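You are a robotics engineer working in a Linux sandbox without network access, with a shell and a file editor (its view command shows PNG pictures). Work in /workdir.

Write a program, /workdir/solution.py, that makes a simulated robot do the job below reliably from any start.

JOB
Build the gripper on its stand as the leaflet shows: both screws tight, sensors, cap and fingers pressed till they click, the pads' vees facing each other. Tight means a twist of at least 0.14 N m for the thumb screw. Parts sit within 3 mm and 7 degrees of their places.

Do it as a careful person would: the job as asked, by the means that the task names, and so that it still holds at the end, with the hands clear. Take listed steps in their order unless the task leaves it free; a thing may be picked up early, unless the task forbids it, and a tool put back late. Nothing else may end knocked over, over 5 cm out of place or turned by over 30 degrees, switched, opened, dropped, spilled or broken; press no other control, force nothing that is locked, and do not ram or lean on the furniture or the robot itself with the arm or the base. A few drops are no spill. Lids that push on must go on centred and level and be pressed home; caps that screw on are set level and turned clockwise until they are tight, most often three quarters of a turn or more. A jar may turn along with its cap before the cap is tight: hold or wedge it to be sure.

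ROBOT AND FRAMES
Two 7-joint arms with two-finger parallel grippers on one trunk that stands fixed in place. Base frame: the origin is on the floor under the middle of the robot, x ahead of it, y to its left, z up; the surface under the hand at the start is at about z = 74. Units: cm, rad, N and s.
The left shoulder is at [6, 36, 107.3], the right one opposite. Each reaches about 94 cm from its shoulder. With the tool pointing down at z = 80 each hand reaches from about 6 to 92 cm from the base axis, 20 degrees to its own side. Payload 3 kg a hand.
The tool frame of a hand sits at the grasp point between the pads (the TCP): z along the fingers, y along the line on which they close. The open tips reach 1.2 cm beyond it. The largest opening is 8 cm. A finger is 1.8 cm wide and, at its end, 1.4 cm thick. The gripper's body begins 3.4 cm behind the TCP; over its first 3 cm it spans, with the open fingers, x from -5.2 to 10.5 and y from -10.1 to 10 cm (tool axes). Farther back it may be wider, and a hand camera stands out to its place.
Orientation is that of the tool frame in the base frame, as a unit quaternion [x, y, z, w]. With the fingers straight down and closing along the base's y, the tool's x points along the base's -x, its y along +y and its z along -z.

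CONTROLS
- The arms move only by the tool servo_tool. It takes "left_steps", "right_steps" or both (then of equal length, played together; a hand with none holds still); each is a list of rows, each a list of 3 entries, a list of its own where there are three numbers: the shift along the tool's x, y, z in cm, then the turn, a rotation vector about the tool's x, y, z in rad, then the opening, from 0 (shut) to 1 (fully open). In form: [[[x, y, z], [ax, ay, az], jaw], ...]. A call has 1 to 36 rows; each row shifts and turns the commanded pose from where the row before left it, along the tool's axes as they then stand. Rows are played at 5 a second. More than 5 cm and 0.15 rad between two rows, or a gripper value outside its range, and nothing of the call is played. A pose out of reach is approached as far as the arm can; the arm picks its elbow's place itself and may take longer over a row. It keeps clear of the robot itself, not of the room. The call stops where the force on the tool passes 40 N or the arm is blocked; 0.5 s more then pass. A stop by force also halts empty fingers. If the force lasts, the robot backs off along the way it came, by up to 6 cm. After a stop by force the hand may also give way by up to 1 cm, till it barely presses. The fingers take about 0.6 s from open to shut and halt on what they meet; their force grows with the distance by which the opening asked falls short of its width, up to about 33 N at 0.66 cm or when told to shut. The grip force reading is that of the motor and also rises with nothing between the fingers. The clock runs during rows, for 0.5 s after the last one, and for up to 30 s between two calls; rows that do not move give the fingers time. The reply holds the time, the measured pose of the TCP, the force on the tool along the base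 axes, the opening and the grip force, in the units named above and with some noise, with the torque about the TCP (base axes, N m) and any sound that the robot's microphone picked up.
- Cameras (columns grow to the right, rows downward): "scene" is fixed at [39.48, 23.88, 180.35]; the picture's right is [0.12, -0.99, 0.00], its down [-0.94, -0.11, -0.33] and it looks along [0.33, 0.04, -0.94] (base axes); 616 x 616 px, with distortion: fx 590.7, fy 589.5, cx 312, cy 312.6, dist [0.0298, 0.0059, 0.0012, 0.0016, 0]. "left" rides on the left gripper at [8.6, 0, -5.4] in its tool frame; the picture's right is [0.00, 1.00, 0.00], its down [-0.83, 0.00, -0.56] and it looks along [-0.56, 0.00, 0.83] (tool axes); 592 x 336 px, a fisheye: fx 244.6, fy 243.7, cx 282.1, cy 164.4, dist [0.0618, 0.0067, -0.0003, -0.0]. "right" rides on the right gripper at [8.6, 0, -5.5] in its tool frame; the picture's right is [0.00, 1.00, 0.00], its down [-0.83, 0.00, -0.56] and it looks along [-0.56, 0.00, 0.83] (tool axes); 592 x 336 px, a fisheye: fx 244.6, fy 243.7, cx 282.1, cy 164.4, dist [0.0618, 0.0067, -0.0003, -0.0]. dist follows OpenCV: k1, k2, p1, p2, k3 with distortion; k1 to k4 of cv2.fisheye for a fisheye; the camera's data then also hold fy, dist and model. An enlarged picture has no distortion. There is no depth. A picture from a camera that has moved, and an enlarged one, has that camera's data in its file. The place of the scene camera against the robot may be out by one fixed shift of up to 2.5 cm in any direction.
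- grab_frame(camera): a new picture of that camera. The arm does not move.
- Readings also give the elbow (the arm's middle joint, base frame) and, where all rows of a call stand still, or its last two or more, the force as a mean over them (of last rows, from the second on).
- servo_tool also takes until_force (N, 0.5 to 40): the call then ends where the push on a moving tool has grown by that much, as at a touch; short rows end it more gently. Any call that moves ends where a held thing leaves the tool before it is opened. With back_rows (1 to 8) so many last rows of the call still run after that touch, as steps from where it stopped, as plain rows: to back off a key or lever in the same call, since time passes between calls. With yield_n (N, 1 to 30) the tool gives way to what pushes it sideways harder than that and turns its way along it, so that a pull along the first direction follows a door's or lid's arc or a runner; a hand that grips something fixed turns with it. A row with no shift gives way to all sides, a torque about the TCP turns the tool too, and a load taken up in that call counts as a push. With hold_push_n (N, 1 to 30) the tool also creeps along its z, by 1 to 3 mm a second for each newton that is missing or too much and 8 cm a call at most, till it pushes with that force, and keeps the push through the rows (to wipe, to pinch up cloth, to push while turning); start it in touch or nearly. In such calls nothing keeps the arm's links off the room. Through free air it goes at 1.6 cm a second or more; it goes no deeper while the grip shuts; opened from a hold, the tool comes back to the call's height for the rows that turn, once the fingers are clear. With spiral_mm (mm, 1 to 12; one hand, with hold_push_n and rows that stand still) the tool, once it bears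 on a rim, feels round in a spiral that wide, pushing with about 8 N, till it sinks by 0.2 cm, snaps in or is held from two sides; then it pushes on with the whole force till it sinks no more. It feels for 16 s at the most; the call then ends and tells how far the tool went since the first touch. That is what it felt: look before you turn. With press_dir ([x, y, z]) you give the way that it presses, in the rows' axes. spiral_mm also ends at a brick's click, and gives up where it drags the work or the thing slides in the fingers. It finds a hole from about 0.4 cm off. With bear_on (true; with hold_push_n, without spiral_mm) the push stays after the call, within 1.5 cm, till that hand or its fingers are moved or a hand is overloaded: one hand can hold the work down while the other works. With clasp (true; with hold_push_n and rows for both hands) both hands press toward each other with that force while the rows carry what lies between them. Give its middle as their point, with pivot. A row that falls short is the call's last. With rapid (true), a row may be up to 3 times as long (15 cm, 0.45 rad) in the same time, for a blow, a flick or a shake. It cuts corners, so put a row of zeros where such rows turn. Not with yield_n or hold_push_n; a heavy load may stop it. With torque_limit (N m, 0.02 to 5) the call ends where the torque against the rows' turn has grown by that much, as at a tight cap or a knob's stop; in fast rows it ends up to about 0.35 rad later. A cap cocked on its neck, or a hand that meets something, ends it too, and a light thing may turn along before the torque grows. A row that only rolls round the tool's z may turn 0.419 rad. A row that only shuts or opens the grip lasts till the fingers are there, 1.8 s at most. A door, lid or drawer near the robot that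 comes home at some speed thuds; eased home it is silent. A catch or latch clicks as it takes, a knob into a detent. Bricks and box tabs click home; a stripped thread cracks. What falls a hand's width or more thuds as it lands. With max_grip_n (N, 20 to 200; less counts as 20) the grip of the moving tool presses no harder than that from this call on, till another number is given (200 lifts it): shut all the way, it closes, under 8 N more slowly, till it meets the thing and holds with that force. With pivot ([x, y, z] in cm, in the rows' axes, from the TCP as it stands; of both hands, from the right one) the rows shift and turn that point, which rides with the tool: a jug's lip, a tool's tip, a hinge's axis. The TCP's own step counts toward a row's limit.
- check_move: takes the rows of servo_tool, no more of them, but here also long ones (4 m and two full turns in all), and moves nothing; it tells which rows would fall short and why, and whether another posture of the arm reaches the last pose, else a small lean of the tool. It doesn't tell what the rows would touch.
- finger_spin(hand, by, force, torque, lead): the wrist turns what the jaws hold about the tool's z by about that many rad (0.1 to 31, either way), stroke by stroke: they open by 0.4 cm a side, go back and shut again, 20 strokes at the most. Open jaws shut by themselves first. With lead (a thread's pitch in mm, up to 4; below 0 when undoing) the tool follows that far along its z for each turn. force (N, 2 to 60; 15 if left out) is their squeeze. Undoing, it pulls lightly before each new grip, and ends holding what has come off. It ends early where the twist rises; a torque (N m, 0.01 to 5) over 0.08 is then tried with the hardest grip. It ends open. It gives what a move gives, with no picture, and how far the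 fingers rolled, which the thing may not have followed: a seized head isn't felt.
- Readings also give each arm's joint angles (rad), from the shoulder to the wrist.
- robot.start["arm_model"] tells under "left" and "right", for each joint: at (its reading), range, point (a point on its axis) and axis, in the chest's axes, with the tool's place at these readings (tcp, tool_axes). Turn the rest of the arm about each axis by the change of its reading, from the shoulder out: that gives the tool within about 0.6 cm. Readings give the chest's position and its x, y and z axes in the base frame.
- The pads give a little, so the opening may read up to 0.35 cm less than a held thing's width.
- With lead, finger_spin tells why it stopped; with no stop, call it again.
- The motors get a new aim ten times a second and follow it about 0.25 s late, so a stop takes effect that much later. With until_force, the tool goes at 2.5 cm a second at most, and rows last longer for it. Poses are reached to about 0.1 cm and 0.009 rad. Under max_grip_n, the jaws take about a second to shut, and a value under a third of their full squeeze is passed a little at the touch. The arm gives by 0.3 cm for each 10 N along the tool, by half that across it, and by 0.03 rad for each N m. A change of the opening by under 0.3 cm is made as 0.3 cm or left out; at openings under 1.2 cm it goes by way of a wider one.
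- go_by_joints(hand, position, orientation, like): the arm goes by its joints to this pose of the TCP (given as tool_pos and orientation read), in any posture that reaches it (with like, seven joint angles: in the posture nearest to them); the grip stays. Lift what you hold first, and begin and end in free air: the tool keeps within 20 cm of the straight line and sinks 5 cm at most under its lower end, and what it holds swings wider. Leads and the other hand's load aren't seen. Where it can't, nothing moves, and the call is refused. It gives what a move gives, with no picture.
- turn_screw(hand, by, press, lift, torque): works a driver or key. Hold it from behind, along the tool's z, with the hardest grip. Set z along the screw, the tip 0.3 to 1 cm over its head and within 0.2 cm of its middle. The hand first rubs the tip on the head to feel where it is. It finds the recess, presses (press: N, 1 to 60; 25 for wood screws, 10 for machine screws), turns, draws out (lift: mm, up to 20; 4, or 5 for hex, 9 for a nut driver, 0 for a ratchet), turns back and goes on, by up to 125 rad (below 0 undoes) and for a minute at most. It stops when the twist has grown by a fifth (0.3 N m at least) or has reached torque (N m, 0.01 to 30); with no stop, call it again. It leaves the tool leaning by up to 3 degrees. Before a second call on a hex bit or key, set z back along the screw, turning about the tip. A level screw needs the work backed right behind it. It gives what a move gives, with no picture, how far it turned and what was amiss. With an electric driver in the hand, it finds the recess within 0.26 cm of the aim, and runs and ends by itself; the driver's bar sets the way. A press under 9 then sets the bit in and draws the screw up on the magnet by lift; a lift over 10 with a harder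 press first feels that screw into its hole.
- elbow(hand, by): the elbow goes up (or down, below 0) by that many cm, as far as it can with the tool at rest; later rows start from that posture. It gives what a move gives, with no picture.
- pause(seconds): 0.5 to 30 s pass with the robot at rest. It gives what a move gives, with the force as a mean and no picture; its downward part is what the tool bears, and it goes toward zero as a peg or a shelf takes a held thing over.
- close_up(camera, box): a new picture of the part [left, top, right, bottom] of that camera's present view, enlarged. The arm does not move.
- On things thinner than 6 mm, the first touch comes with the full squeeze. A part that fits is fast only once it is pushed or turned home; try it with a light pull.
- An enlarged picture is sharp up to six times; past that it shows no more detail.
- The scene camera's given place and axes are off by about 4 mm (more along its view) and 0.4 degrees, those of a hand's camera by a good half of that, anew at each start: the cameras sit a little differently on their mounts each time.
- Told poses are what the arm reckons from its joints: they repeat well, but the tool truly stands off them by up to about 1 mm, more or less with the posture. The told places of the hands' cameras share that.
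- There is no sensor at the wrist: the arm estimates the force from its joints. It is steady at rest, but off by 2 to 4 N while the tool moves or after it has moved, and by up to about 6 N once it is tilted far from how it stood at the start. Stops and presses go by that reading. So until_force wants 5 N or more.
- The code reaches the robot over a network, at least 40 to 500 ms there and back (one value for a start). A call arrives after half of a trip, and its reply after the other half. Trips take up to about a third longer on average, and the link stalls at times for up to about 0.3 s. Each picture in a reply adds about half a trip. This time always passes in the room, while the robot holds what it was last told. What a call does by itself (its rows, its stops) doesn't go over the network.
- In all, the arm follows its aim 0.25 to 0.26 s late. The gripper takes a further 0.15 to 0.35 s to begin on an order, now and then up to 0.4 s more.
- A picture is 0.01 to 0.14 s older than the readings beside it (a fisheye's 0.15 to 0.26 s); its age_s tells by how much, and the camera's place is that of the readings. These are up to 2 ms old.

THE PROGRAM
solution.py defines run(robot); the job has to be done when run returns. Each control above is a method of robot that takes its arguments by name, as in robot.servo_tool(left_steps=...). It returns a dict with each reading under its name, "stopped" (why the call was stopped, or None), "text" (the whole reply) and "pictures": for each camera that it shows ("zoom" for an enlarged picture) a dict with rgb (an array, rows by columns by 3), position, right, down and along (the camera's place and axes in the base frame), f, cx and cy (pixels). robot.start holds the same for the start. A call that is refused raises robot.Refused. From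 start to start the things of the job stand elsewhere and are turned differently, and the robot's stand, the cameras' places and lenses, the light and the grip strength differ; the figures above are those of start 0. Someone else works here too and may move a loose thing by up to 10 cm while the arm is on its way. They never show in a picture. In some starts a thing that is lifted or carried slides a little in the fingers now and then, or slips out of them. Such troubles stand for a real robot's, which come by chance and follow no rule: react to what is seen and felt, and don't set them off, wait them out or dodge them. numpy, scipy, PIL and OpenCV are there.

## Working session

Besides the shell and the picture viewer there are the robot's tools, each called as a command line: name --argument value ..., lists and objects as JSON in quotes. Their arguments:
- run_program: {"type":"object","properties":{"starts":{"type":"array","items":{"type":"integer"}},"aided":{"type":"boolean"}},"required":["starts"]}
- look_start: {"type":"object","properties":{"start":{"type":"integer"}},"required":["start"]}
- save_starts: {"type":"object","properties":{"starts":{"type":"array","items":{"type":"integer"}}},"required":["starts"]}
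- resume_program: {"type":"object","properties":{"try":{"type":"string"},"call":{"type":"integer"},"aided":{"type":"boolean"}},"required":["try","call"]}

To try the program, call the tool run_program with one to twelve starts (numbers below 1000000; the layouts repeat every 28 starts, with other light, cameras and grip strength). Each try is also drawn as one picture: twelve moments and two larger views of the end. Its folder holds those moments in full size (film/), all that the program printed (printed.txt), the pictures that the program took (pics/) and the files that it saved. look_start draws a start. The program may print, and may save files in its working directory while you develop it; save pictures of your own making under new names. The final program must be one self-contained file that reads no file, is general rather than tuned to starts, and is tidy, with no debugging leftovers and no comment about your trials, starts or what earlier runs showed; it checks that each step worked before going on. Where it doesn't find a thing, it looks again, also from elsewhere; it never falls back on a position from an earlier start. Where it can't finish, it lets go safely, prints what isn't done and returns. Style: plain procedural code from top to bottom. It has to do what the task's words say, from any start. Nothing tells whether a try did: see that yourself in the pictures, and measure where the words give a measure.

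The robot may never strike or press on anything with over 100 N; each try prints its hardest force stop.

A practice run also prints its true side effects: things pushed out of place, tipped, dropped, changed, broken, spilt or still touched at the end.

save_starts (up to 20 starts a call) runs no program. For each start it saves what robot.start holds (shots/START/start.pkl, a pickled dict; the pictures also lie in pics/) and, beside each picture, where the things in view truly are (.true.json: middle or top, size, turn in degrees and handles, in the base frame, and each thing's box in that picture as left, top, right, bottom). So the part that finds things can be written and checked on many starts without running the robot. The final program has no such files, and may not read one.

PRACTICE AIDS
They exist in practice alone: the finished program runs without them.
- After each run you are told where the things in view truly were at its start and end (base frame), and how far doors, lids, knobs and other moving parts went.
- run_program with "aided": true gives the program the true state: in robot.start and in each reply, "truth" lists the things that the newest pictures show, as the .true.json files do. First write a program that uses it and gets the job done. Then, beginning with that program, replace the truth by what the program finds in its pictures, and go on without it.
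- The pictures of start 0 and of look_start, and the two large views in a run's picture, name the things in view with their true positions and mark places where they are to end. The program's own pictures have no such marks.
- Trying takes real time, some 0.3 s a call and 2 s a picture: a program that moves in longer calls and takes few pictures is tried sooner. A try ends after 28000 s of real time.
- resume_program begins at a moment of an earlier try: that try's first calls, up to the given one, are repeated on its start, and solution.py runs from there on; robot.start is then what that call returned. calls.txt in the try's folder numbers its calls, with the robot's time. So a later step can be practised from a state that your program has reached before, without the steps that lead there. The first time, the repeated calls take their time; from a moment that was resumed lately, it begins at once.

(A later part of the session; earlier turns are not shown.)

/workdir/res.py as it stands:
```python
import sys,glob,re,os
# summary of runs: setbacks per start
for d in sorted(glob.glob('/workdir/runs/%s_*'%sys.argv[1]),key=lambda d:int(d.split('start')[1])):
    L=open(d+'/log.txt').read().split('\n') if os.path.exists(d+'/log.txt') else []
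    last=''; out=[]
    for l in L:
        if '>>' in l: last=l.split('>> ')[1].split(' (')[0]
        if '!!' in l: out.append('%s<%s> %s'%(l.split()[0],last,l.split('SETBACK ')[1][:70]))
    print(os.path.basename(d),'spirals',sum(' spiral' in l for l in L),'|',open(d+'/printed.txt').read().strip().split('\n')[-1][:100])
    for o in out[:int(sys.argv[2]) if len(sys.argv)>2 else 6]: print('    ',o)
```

run_program --starts '[131,134,137,139,140,141,142,143,144,145]'

```text
start 131: the program ran to its end; ended at 1148 s after 415 calls; force stops 0; side effects: none; picture: runs/036_start131/film.png
truly, at the start (base frame, cm): gripper housing middle [73.4, 35.7, 76.4], turned -95.0 degrees; steel piston middle [81.2, 46.3, 75.8], turned -128.0 degrees; brass bush middle [66.1, 44.2, 74.5], turned 92.0 degrees; red wedge middle [73.0, 45.7, 74.6], turned 180.0 degrees; base jaw middle [56.2, -15.4, 75.6], turned 14.0 degrees; orange vee pad middle [83.5, 6.1, 74.9], turned -71.0 degrees; base jaw middle [80.9, 21.8, 75.6], turned -92.0 degrees; orange vee pad middle [77.2, -2.8, 74.9], turned -7.0 degrees; cover plate middle [80.5, 57.1, 74.2], turned -88.0 degrees; blue finger middle [74.3, -16.5, 74.9], turned -168.0 degrees; blue finger middle [80.8, 14.9, 74.9], turned -166.0 degrees; thumb screw middle [56.4, 7.5, 74.8], turned -69.0 degrees; yellow sensor middle [74.0, 6.9, 74.6], turned -21.0 degrees; thumb screw middle [54.4, -2.6, 74.7], turned 150.0 degrees; yellow sensor middle [60.7, -0.8, 74.6], turned -38.0 degrees; grease cap middle [66.7, -16.0, 77.0], turned -90.0 degrees
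truly, at the end (base frame, cm): gripper housing middle [72.0, 20.0, 79.4], turned 90.0 degrees; steel piston middle [72.0, 20.1, 79.8], turned 56.0 degrees; brass bush middle [72.0, 20.0, 79.9], turned -101.0 degrees; red wedge middle [72.0, 20.1, 81.0], turned 90.0 degrees; base jaw middle [72.0, 17.3, 82.0], turned -90.0 degrees; orange vee pad middle [72.0, 22.7, 87.9], turned 90.0 degrees; base jaw middle [72.0, 23.0, 82.0], turned 90.0 degrees; orange vee pad middle [72.1, 17.6, 87.9], turned -90.0 degrees; cover plate middle [72.0, 20.0, 82.0], turned 90.0 degrees; blue finger middle [72.0, 17.4, 85.4], turned -91.0 degrees; blue finger middle [72.0, 22.9, 85.4], turned 90.0 degrees; thumb screw middle [70.0, 24.2, 83.0], turned 137.0 degrees; yellow sensor middle [74.1, 24.2, 82.2], turned -21.0 degrees; thumb screw middle [74.0, 15.8, 83.0], turned 83.0 degrees; yellow sensor middle [69.9, 15.8, 82.2], turned 179.0 degrees; grease cap middle [72.0, 20.0, 82.7], turned -76.0 degrees
Setback: the cover slipped out of the fingers
Setback: the screw slipped out of the fingers
Setback: the screw slipped out of the fingers
Setback: the sensor slipped out of the fingers
The gripper is built.

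start 134: the program ran to its end; ended at 1166 s after 407 calls; force stops 0; side effects: none; picture: runs/036_start134/film.png
truly, at the start (base frame, cm): gripper housing middle [75.0, 10.5, 76.4], turned 102.0 degrees; steel piston middle [60.8, 13.8, 75.8], turned 19.0 degrees; brass bush middle [58.1, -16.2, 74.5], turned -149.0 degrees; red wedge middle [64.7, 20.8, 74.6], turned 149.0 degrees; base jaw middle [81.5, -30.5, 75.6], turned 6.0 degrees; orange vee pad middle [74.5, -28.1, 74.9], turned -103.0 degrees; base jaw middle [57.8, -0.4, 75.6], turned -23.0 degrees; orange vee pad middle [59.4, -36.3, 74.9], turned -165.0 degrees; cover plate middle [60.1, 31.4, 74.2], turned -62.0 degrees; blue finger middle [80.0, -10.2, 74.9], turned -113.0 degrees; blue finger middle [81.1, -20.8, 74.9], turned 124.0 degrees; thumb screw middle [73.0, -42.8, 74.8], turned -56.0 degrees; yellow sensor middle [63.5, -0.5, 74.6], turned -139.0 degrees; thumb screw middle [53.0, 1.4, 74.8], turned -141.0 degrees; yellow sensor middle [70.9, -36.1, 74.6], turned 40.0 degrees; grease cap middle [66.7, -41.0, 77.0], turned -90.0 degrees
truly, at the end (base frame, cm): gripper housing middle [72.0, -5.0, 79.4], turned 90.0 degrees; steel piston middle [72.0, -5.0, 79.8], turned -171.0 degrees; brass bush middle [72.0, -5.0, 79.9], turned 18.0 degrees; red wedge middle [72.0, -5.0, 81.0], turned 90.0 degrees; base jaw middle [72.0, -7.9, 82.0], turned -90.0 degrees; orange vee pad middle [72.1, -7.6, 87.9], turned -90.0 degrees; base jaw middle [72.0, -1.9, 82.0], turned 90.0 degrees; orange vee pad middle [72.0, -2.2, 87.9], turned 90.0 degrees; cover plate middle [72.0, -5.1, 82.0], turned -90.0 degrees; blue finger middle [72.0, -7.8, 85.4], turned -180.0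 degrees; blue finger middle [72.0, -2.0, 85.4], turned 90.0 degrees; thumb screw middle [69.9, -0.9, 83.0], turned 16.0 degrees; yellow sensor middle [74.0, -0.8, 82.2], turned 146.0 degrees; thumb screw middle [74.1, -9.2, 83.0], turned 76.0 degrees; yellow sensor middle [70.0, -9.3, 82.2], turned -109.0 degrees; grease cap middle [72.0, -5.0, 82.7], turned 87.0 degrees
Setback: the jaw slipped out of the fingers
Setback: the finger slipped out of the fingers
The gripper is built.

start 137: the program ran to its end; ended at 1025 s after 385 calls; force stops 1, the hardest at 40 N; side effects: none; picture: runs/036_start137/film.png
truly, at the start (base frame, cm): gripper housing middle [59.8, 5.7, 76.4], turned -96.0 degrees; steel piston middle [67.7, 27.1, 75.8], turned -99.0 degrees; brass bush middle [87.0, 24.0, 74.5], turned -140.0 degrees; red wedge middle [63.3, 38.3, 74.6], turned -121.0 degrees; base jaw middle [80.5, 9.2, 75.6], turned 19.0 degrees; orange vee pad middle [60.6, -10.6, 74.9], turned -1.0 degrees; base jaw middle [81.4, -9.3, 75.6], turned -81.0 degrees; orange vee pad middle [57.4, -31.0, 74.9], turned 117.0 degrees; cover plate middle [76.5, 41.0, 74.2], turned -82.0 degrees; blue finger middle [67.0, 16.8, 74.9], turned 64.0 degrees; blue finger middle [56.6, -15.0, 74.9], turned 12.0 degrees; thumb screw middle [62.6, -23.8, 74.8], turned -4.0 degrees; yellow sensor middle [57.5, -3.6, 74.6], turned -31.0 degrees; thumb screw middle [53.7, -19.3, 74.7], turned 134.0 degrees; yellow sensor middle [75.1, -6.0, 74.6], turned 68.0 degrees; grease cap middle [66.7, -31.0, 77.0], turned -90.0 degrees
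truly, at the end (base frame, cm): gripper housing middle [72.0, 5.0, 79.4], turned -90.0 degrees; steel piston middle [72.0, 5.0, 79.8], turned 71.0 degrees; brass bush middle [72.0, 5.0, 79.9], turned -120.0 degrees; red wedge middle [72.0, 5.0, 81.0], turned 89.0 degrees; base jaw middle [72.0, 2.1, 82.0], turned -91.0 degrees; orange vee pad middle [72.1, 2.4, 87.9], turned -91.0 degrees; base jaw middle [72.1, 7.9, 82.0], turned 90.0 degrees; orange vee pad middle [72.0, 7.7, 87.9], turned 90.0 degrees; cover plate middle [72.0, 5.0, 82.0], turned 89.0 degrees; blue finger middle [72.0, 2.2, 85.4], turned -91.0 degrees; blue finger middle [72.1, 7.9, 85.4], turned 180.0 degrees; thumb screw middle [74.1, 0.8, 83.0], turned 113.0 degrees; yellow sensor middle [74.1, 9.2, 82.2], turned 71.0 degrees; thumb screw middle [70.0, 9.2, 83.0], turned 75.0 degrees; yellow sensor middle [70.0, 0.8, 82.2], turned 166.0 degrees; grease cap middle [72.0, 5.0, 82.7], turned -88.0 degrees
Setback: the fingers did not get hold of the cover
The gripper is built.

start 139: the program ran to its end; ended at 1389 s after 482 calls; force stops 1, the hardest at 40 N; side effects: gripper finger on the floor; picture: runs/036_start139/film.png
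truly, at the start (base frame, cm): gripper housing middle [78.9, 9.8, 76.4], turned 104.0 degrees; steel piston middle [67.5, 10.6, 75.8], turned 133.0 degrees; brass bush middle [66.0, 4.5, 74.5], turned -56.0 degrees; red wedge middle [71.3, 38.4, 74.6], turned 62.0 degrees; base jaw middle [62.7, -11.9, 75.6], turned 152.0 degrees; orange vee pad middle [57.3, -37.2, 74.9], turned -120.0 degrees; base jaw middle [84.6, -23.0, 75.6], turned -121.0 degrees; orange vee pad middle [78.7, -20.8, 74.9], turned -136.0 degrees; cover plate middle [78.1, 26.4, 74.2], turned -113.0 degrees; blue finger middle [71.2, -33.5, 74.9], turned -151.0 degrees; blue finger middle [59.6, -26.2, 74.9], turned 125.0 degrees; thumb screw middle [75.8, -42.6, 74.7], turned -112.0 degrees; yellow sensor middle [81.4, -2.7, 74.6], turned 103.0 degrees; thumb screw middle [78.2, -8.3, 74.7], turned 128.0 degrees; yellow sensor middle [58.8, 1.5, 74.6], turned 40.0 degrees; grease cap middle [66.7, -41.0, 77.0], turned -90.0 degrees
truly, at the end (base frame, cm): gripper housing middle [72.0, -5.0, 79.4], turned 90.0 degrees; steel piston middle [72.0, -5.0, 79.8], turned -95.0 degrees; brass bush middle [72.0, -5.0, 79.9], turned -143.0 degrees; red wedge middle [72.0, -5.1, 81.0], turned -91.0 degrees; base jaw middle [72.0, -7.9, 82.0], turned -91.0 degrees; orange vee pad middle [57.3, -37.2, 74.9], turned -120.0 degrees; base jaw middle [72.0, -2.3, 82.0], turned 89.0 degrees; orange vee pad middle [78.7, -20.8, 74.9], turned -136.0 degrees; cover plate middle [72.0, -5.0, 82.0], turned -91.0 degrees; blue finger middle [69.9, -55.1, 0.9], turned -168.0 degrees; blue finger middle [72.0, -7.8, 85.4], turned 179.0 degrees; thumb screw middle [74.0, -9.2, 83.0], turned 71.0 degrees; yellow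 sensor middle [69.9, -9.2, 82.2], turned -62.0 degrees; thumb screw middle [70.0, -0.8, 83.0], turned 55.0 degrees; yellow sensor middle [74.1, -0.8, 82.2], turned 87.0 degrees; grease cap middle [72.0, -5.0, 82.7], turned -92.0 degrees
Setback: the cover slipped out of the fingers
Setback: the finger slipped out of the fingers
Setback: no finger is to be seen
Setback: no finger is to be seen
Setback: no finger is to be seen
Setback: no finger is to be seen
Setback: no finger is to be seen
Not finished (no finger is to be seen). Still to be mounted: second finger, first pad, second pad.

start 140: the program ran to its end; ended at 1081 s after 362 calls; force stops 0; side effects: none; picture: runs/036_start140/film.png
truly, at the start (base frame, cm): gripper housing middle [81.6, 56.0, 76.4], turned -125.0 degrees; steel piston middle [78.2, 12.5, 75.8], turned 32.0 degrees; brass bush middle [71.6, 36.9, 74.5], turned -73.0 degrees; red wedge middle [81.0, 19.4, 74.6], turned 98.0 degrees; base jaw middle [74.3, 6.9, 75.6], turned -61.0 degrees; orange vee pad middle [59.2, -7.1, 74.9], turned 48.0 degrees; base jaw middle [81.9, -2.9, 75.6], turned 73.0 degrees; orange vee pad middle [55.9, -13.7, 74.9], turned -59.0 degrees; cover plate middle [65.5, 51.6, 74.2], turned -71.0 degrees; blue finger middle [60.1, 13.1, 74.9], turned -140.0 degrees; blue finger middle [73.3, -14.1, 74.9], turned -70.0 degrees; thumb screw middle [80.4, 38.2, 74.7], turned 122.0 degrees; yellow sensor middle [57.5, 27.2, 74.6], turned 30.0 degrees; thumb screw middle [64.5, 18.2, 74.8], turned -64.0 degrees; yellow sensor middle [80.4, 6.8, 74.6], turned 68.0 degrees; grease cap middle [66.7, -11.0, 77.0], turned -90.0 degrees
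truly, at the end (base frame, cm): gripper housing middle [72.0, 25.0, 79.4], turned 90.0 degrees; steel piston middle [72.1, 25.0, 79.8], turned -147.0 degrees; brass bush middle [72.1, 25.0, 79.9], turned -164.0 degrees; red wedge middle [72.1, 24.9, 81.0], turned 90.0 degrees; base jaw middle [72.1, 22.1, 82.0], turned -90.0 degrees; orange vee pad middle [72.1, 22.4, 87.9], turned -90.0 degrees; base jaw middle [72.1, 27.9, 82.0], turned 90.0 degrees; orange vee pad middle [72.1, 27.6, 87.9], turned 90.0 degrees; cover plate middle [72.1, 25.0, 82.0], turned 90.0 degrees; blue finger middle [72.1, 27.8, 85.4], turned 90.0 degrees; blue finger middle [72.1, 22.2, 85.4], turned -180.0 degrees; thumb screw middle [70.0, 29.2, 83.0], turned 12.0 degrees; yellow sensor middle [70.0, 20.8, 82.2], turned -90.0 degrees; thumb screw middle [74.1, 20.8, 83.0], turned 77.0 degrees; yellow sensor middle [74.1, 29.2, 82.2], turned 76.0 degrees; grease cap middle [72.0, 25.0, 82.7], turned -178.0 degrees
The gripper is built.

start 141: the program ran to its end; ended at 1055 s after 389 calls; force stops 1, the hardest at 40 N; side effects: none; picture: runs/036_start141/film.png
truly, at the start (base frame, cm): gripper housing middle [79.7, 35.1, 76.4], turned 114.0 degrees; steel piston middle [70.7, 43.9, 75.8], turned 44.0 degrees; brass bush middle [60.9, 21.5, 74.5], turned -83.0 degrees; red wedge middle [88.2, 23.5, 74.6], turned -122.0 degrees; base jaw middle [64.1, 6.8, 75.6], turned -56.0 degrees; orange vee pad middle [62.2, -2.9, 74.9], turned -139.0 degrees; base jaw middle [63.3, 14.6, 75.6], turned 165.0 degrees; orange vee pad middle [65.1, -7.8, 74.9], turned 123.0 degrees; cover plate middle [82.0, 49.9, 74.2], turned -76.0 degrees; blue finger middle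 [69.8, 18.2, 74.9], turned 102.0 degrees; blue finger middle [80.2, -5.2, 74.9], turned -37.0 degrees; thumb screw middle [69.1, 25.3, 74.7], turned 43.0 degrees; yellow sensor middle [78.9, -16.4, 74.6], turned -89.0 degrees; thumb screw middle [80.4, 28.4, 74.7], turned 134.0 degrees; yellow sensor middle [62.0, -24.2, 74.6], turned -92.0 degrees; grease cap middle [71.7, -21.0, 77.0], turned -90.0 degrees
truly, at the end (base frame, cm): gripper housing middle [77.0, 15.0, 79.4], turned 90.0 degrees; steel piston middle [77.0, 15.0, 79.8], turned -160.0 degrees; brass bush middle [77.0, 15.0, 79.9], turned 82.0 degrees; red wedge middle [77.0, 15.0, 81.0], turned -90.0 degrees; base jaw middle [77.1, 12.2, 82.0], turned -91.0 degrees; orange vee pad middle [77.1, 12.4, 87.9], turned -90.0 degrees; base jaw middle [77.0, 17.8, 82.0], turned 90.0 degrees; orange vee pad middle [77.0, 17.5, 87.9], turned 90.0 degrees; cover plate middle [77.0, 15.0, 82.0], turned 90.0 degrees; blue finger middle [77.0, 17.7, 85.4], turned 89.0 degrees; blue finger middle [77.1, 12.2, 85.4], turned 179.0 degrees; thumb screw middle [79.1, 10.8, 83.0], turned 132.0 degrees; yellow sensor middle [79.1, 19.2, 82.2], turned 108.0 degrees; thumb screw middle [75.0, 19.2, 83.0], turned -9.0 degrees; yellow sensor middle [75.0, 10.8, 82.2], turned -124.0 degrees; grease cap middle [77.0, 15.0, 82.7], turned -118.0 degrees
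Setback: the fingers did not get hold of the sensor
Setback: the finger slipped out of the fingers
The gripper is built.

start 142: the program ran to its end; ended at 1163 s after 411 calls; force stops 0; side effects: none; picture: runs/036_start142/film.png
truly, at the start (base frame, cm): gripper housing middle [73.6, 35.1, 76.4], turned -84.0 degrees; steel piston middle [65.2, 22.7, 75.8], turned 76.0 degrees; brass bush middle [84.9, 26.1, 74.5], turned -102.0 degrees; red wedge middle [88.8, 41.5, 74.6], turned 82.0 degrees; base jaw middle [86.1, 1.1, 75.6], turned -112.0 degrees; orange vee pad middle [78.3, -14.6, 74.9], turned 73.0 degrees; base jaw middle [63.1, -4.5, 75.6], turned 33.0 degrees; orange vee pad middle [60.9, -15.4, 74.9], turned 31.0 degrees; cover plate middle [64.6, 48.6, 74.2], turned -88.0 degrees; blue finger middle [65.8, 6.2, 74.9], turned -153.0 degrees; blue finger middle [64.8, 16.4, 74.9], turned -111.0 degrees; thumb screw middle [83.2, -20.4, 74.7], turned -168.0 degrees; yellow sensor middle [65.5, -26.7, 74.6], turned -119.0 degrees; thumb screw middle [87.3, 5.1, 74.8], turned -167.0 degrees; yellow sensor middle [59.9, -23.7, 74.6], turned 85.0 degrees; grease cap middle [71.7, -21.0, 77.0], turned -90.0 degrees
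truly, at the end (base frame, cm): gripper housing middle [77.0, 15.0, 79.4], turned 90.0 degrees; steel piston middle [77.0, 15.0, 79.8], turned -29.0 degrees; brass bush middle [77.0, 15.1, 79.9], turned -102.0 degrees; red wedge middle [77.0, 15.0, 81.0], turned -91.0 degrees; base jaw middle [77.0, 17.9, 82.0], turned 90.0 degrees; orange vee pad middle [77.0, 17.7, 87.9], turned 90.0 degrees; base jaw middle [77.0, 12.1, 82.0], turned -90.0 degrees; orange vee pad middle [77.0, 12.4, 87.9], turned -90.0 degrees; cover plate middle [77.0, 15.1, 82.0], turned 90.0 degrees; blue finger middle [77.0, 12.2, 85.4], turned -180.0 degrees; blue finger middle [77.0, 17.9, 85.4], turned 90.0 degrees; thumb screw middle [79.0, 10.8, 83.0], turned 99.0 degrees; yellow sensor middle [79.1, 19.2, 82.2], turned 48.0 degrees; thumb screw middle [75.0, 19.2, 83.0], turned -172.0 degrees; yellow sensor middle [74.9, 10.8, 82.2], turned -86.0 degrees; grease cap middle [77.0, 15.0, 82.7], turned -123.0 degrees
Setback: the bush is not where it was
The gripper is built.

start 143: the program ran to its end; ended at 1227 s after 418 calls; force stops 0; side effects: none; picture: runs/036_start143/film.png
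truly, at the start (base frame, cm): gripper housing middle [58.5, 19.0, 76.4], turned 82.0 degrees; steel piston middle [67.7, 23.9, 75.8], turned -62.0 degrees; brass bush middle [74.2, 24.9, 74.5], turned -154.0 degrees; red wedge middle [67.1, 28.4, 74.6], turned 5.0 degrees; base jaw middle [74.1, -26.9, 75.6], turned 104.0 degrees; orange vee pad middle [63.5, 1.5, 74.9], turned -154.0 degrees; base jaw middle [74.1, -5.2, 75.6], turned 58.0 degrees; orange vee pad middle [57.1, -29.1, 74.9], turned -22.0 degrees; cover plate middle [71.4, 45.5, 75.4], turned -72.0 degrees; blue finger middle [81.1, 18.0, 74.9], turned 99.0 degrees; blue finger middle [86.7, -22.7, 74.9], turned -54.0 degrees; thumb screw middle [81.0, -7.4, 74.8], turned -150.0 degrees; yellow sensor middle [68.2, -34.4, 74.6], turned 5.0 degrees; thumb screw middle [61.8, -24.0, 74.8], turned -57.0 degrees; yellow sensor middle [60.2, 8.4, 74.6], turned 124.0 degrees; grease cap middle [66.7, -26.0, 77.0], turned -90.0 degrees
truly, at the end (base frame, cm): gripper housing middle [72.0, 10.0, 79.4], turned -90.0 degrees; steel piston middle [72.1, 10.1, 79.8], turned 58.0 degrees; brass bush middle [72.1, 10.1, 79.9], turned -1.0 degrees; red wedge middle [72.0, 10.2, 81.0], turned -90.0 degrees; base jaw middle [72.1, 7.2, 82.0], turned -90.0 degrees; orange vee pad middle [72.1, 12.8, 87.9], turned 90.0 degrees; base jaw middle [72.1, 13.1, 82.0], turned 90.0 degrees; orange vee pad middle [72.1, 7.6, 87.9], turned -90.0 degrees; cover plate middle [72.0, 10.0, 82.0], turned 90.0 degrees; blue finger middle [72.1, 13.0, 85.4], turned 90.0 degrees; blue finger middle [72.1, 7.3, 85.4], turned -90.0 degrees; thumb screw middle [74.1, 5.8, 83.0], turned 51.0 degrees; yellow sensor middle [70.0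, 5.8, 82.2], turned -105.0 degrees; thumb screw middle [70.0, 14.2, 83.0], turned 76.0 degrees; yellow sensor middle [74.1, 14.2, 82.2], turned 96.0 degrees; grease cap middle [72.0, 10.0, 82.7], turned 100.0 degrees
Setback: the cap sits too badly in the fingers
Setback: the cap sits too badly in the fingers
Setback: the cap sits too badly in the fingers
The gripper is built.

start 144: the program ran to its end; ended at 1160 s after 347 calls; force stops 0; side effects: none; picture: runs/036_start144/film.png
truly, at the start (base frame, cm): gripper housing middle [60.5, 40.1, 76.4], turned -33.0 degrees; steel piston middle [55.2, 18.2, 75.8], turned -91.0 degrees; brass bush middle [65.5, 58.3, 74.5], turned 174.0 degrees; red wedge middle [62.8, 13.0, 74.6], turned -6.0 degrees; base jaw middle [57.3, -13.7, 75.6], turned -98.0 degrees; orange vee pad middle [79.5, 4.4, 74.9], turned -73.0 degrees; base jaw middle [80.3, 11.1, 75.6], turned 145.0 degrees; orange vee pad middle [72.3, 5.4, 74.9], turned -22.0 degrees; cover plate middle [78.0, 53.7, 74.2], turned -83.0 degrees; blue finger middle [58.4, -6.6, 74.9], turned 55.0 degrees; blue finger middle [75.9, -4.0, 74.9], turned 107.0 degrees; thumb screw middle [62.0, -20.6, 74.7], turned -161.0 degrees; yellow sensor middle [65.1, 31.3, 74.6], turned -158.0 degrees; thumb screw middle [67.6, -25.4, 74.8], turned -116.0 degrees; yellow sensor middle [81.2, -17.6, 74.6], turned 45.0 degrees; grease cap middle [66.7, -16.0, 77.0], turned -90.0 degrees
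truly, at the end (base frame, cm): gripper housing middle [72.0, 20.0, 79.4], turned -90.0 degrees; steel piston middle [72.1, 20.0, 79.8], turned 87.0 degrees; brass bush middle [72.0, 20.0, 79.9], turned -5.0 degrees; red wedge middle [72.0, 20.0, 81.0], turned -90.0 degrees; base jaw middle [72.1, 17.2, 82.0], turned -90.0 degrees; orange vee pad middle [72.1, 22.7, 87.9], turned 91.0 degrees; base jaw middle [72.1, 23.0, 82.0], turned 90.0 degrees; orange vee pad middle [72.1, 17.5, 87.9], turned -89.0 degrees; cover plate middle [72.1, 20.1, 82.0], turned 90.0 degrees; blue finger middle [72.1, 22.9, 85.4], turned -180.0 degrees; blue finger middle [72.1, 17.2, 85.4], turned -90.0 degrees; thumb screw middle [70.0, 24.2, 83.0], turned 104.0 degrees; yellow sensor middle [74.1, 24.2, 82.2], turned 79.0 degrees; thumb screw middle [74.1, 15.8, 83.0], turned 65.0 degrees; yellow sensor middle [70.0, 15.8, 82.2], turned -179.0 degrees; grease cap middle [72.0, 20.0, 82.7], turned -105.0 degrees
Setback: the finger slipped out of the fingers
The gripper is built.

start 145: the program ran to its end; ended at 1631 s after 531 calls; force stops 1, the hardest at 40 N; side effects: none; picture: runs/036_start145/film.png
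truly, at the start (base frame, cm): gripper housing middle [71.2, 34.8, 76.4], turned 0.0 degrees; steel piston middle [77.4, 9.2, 75.8], turned 147.0 degrees; brass bush middle [56.8, 18.6, 74.5], turned 93.0 degrees; red wedge middle [57.6, 36.5, 74.6], turned -93.0 degrees; base jaw middle [73.2, 1.6, 75.6], turned 46.0 degrees; orange vee pad middle [60.5, -18.6, 74.9], turned 79.0 degrees; base jaw middle [84.1, -6.3, 75.6], turned 156.0 degrees; orange vee pad middle [82.9, 5.9, 74.9], turned -54.0 degrees; cover plate middle [79.4, 47.4, 74.2], turned -53.0 degrees; blue finger middle [82.0, 26.5, 74.9], turned -110.0 degrees; blue finger middle [61.9, 19.3, 74.9], turned -98.0 degrees; thumb screw middle [82.7, 12.7, 74.8], turned -84.0 degrees; yellow sensor middle [58.5, 6.2, 74.6], turned 100.0 degrees; thumb screw middle [54.4, -13.0, 74.7], turned -150.0 degrees; yellow sensor middle [72.9, -30.3, 74.6], turned -84.0 degrees; grease cap middle [66.7, -21.0, 77.0], turned -90.0 degrees
truly, at the end (base frame, cm): gripper housing middle [72.0, 15.0, 79.4], turned 90.0 degrees; steel piston middle [72.0, 15.0, 79.8], turned -165.0 degrees; brass bush middle [72.0, 15.0, 79.9], turned -93.0 degrees; red wedge middle [72.0, 15.0, 81.0], turned 90.0 degrees; base jaw middle [72.0, 12.1, 82.0], turned -91.0 degrees; orange vee pad middle [72.0, 12.4, 87.9], turned -90.0 degrees; base jaw middle [71.9, 18.0, 82.0], turned 89.0 degrees; orange vee pad middle [71.9, 17.7, 87.9], turned 88.0 degrees; cover plate middle [72.0, 15.0, 82.0], turned -91.0 degrees; blue finger middle [71.9, 17.9, 85.4], turned 88.0 degrees; blue finger middle [72.0, 12.2, 85.4], turned 179.0 degrees; thumb screw middle [69.9, 19.2, 83.0], turned 57.0 degrees; yellow sensor middle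 [74.0, 19.2, 82.2], turned 106.0 degrees; thumb screw middle [74.0, 10.8, 83.0], turned 132.0 degrees; yellow sensor middle [69.9, 10.8, 82.2], turned 163.0 degrees; grease cap middle [72.0, 15.0, 82.7], turned 91.0 degrees
Setback: the piston slipped out of the fingers
Setback: no piston is to be seen
Setback: the right hand fell short
Setback: the cap slipped out of the fingers
Setback: the finger is not where it was
The gripper is built.
```

```bash
cd /workdir && ls && cat final.sh build.sh && wc -l src/* && python3 res.py 036 | head -60
```

```text
allways.py
body_eval.py
build.sh
bundle.py
chaos.py
conv.py
det.py
det.sh
ed.py
ex.py
ex_common.py
ex_lib.py
final.sh
fingfit.py
hand.sh
hand_eval.py
holdstat.py
last.sh
lint.py
measure.py
mont.py
off.py
perch.py
pert.sh
pert_eval.py
pics
pk.py
pl.py
pl.sh
rel.sh
rel_eval.py
res.py
runs
seat_eval.py
seat_rep.py
shots
solution.py
src
src_031
src_034
st.py
start0
t.py
tight.py
v.py
var1.py
#!/bin/bash
cd /workdir
cat src/[1-8]*.py | grep -v '#dbg$' > solution.py
python3 lint.py solution.py
#!/bin/bash
cd /workdir
if [ -n "$1" ]; then cat $(ls src/[1-8]*.py) $@ > solution.py; else cat src/*.py > solution.py; fi
python3 -c "import ast;ast.parse(open('solution.py').read())"
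   344 src/10_geom.py
    91 src/20_parts.py
   240 src/30_motion.py
    71 src/40_camera.py
   311 src/50_find.py
   301 src/60_plan.py
   374 src/70_work.py
   281 src/80_main.py
  2013 total
036_start131 spirals 4 | The gripper is built.
     129:21<cover left> the cover slipped out of the fingers [80.47 57.21 84.28]
     186:32<screw right> the screw slipped out of the fingers [68.08 11.57 90.14]
     200:35<moving the screw left> the screw slipped out of the fingers [70.57 6.8 84.65]
     297:50<sensor left> the sensor slipped out of the fingers [74.12 3.9 77.89]
036_start134 spirals 4 | The gripper is built.
     102:15<jaw right> the jaw slipped out of the fingers [ 81.44 -30.58 79.36]
     289:48<moving the finger left> the finger slipped out of the fingers [80.78 37.55 77.43]
036_start137 spirals 3 | The gripper is built.
     146:23<cover left> the fingers did not get hold of the cover [75.84 44.78 75.2 ]
036_start139 spirals 6 | Not finished (no finger is to be seen). Still to be mounted: second finger, first pad, second pad.
     156:24<cover left> the cover slipped out of the fingers [78.08 26.49 84.64]
     313:51<moving the finger right> the finger slipped out of the fingers [68.03 13.96 92.31]
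     346:59<moving the finger right> no finger is to be seen [70.27 28.65 94.52]
     379:67<moving the finger right> no finger is to be seen [70.3 28.68 94.48]
     416:75<moving the finger right> no finger is to be seen [70.31 28.61 94.52]
     449:83<moving the finger right> no finger is to be seen [70.4 28.78 94.46]
036_start140 spirals 4 | The gripper is built.
036_start141 spirals 1 | The gripper is built.
     249:42<moving the sensor right> the fingers did not get hold of the sensor [ 78.8 -15.11 75.28]
     326:54<moving the finger left> the finger slipped out of the fingers [69.92 20.84 82.08]
036_start142 spirals 2 | The gripper is built.
     79:10<bush left> the bush is not where it was [84.87 26.13 79.77]
036_start143 spirals 3 | The gripper is built.
     212:34<cap right> the cap sits too badly in the fingers [71.97 9.89 85.12]
     227:37<cap right> the cap sits too badly in the fingers [72.07 10.02 85.27]
     242:40<cap right> the cap sits too badly in the fingers [72.03 9.99 85.21]
036_start144 spirals 5 | The gripper is built.
     257:42<finger left> the finger slipped out of the fingers [75.6 -3.15 77.45]
036_start145 spirals 3 | The gripper is built.
     95:10<piston left> the piston slipped out of the fingers [ 72.2 -10. 90.1]
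     129:17<piston left> no piston is to be seen [70.51 48.61 94.54]
     324:50<cap right> the right hand fell short [71.06 6.9 90.28]
     329:50<cap right> the cap slipped out of the fingers [ 67.08 -24.92 88.52]
     428:66<finger right> the finger is not where it was [59.96 26.21 79.47]
```

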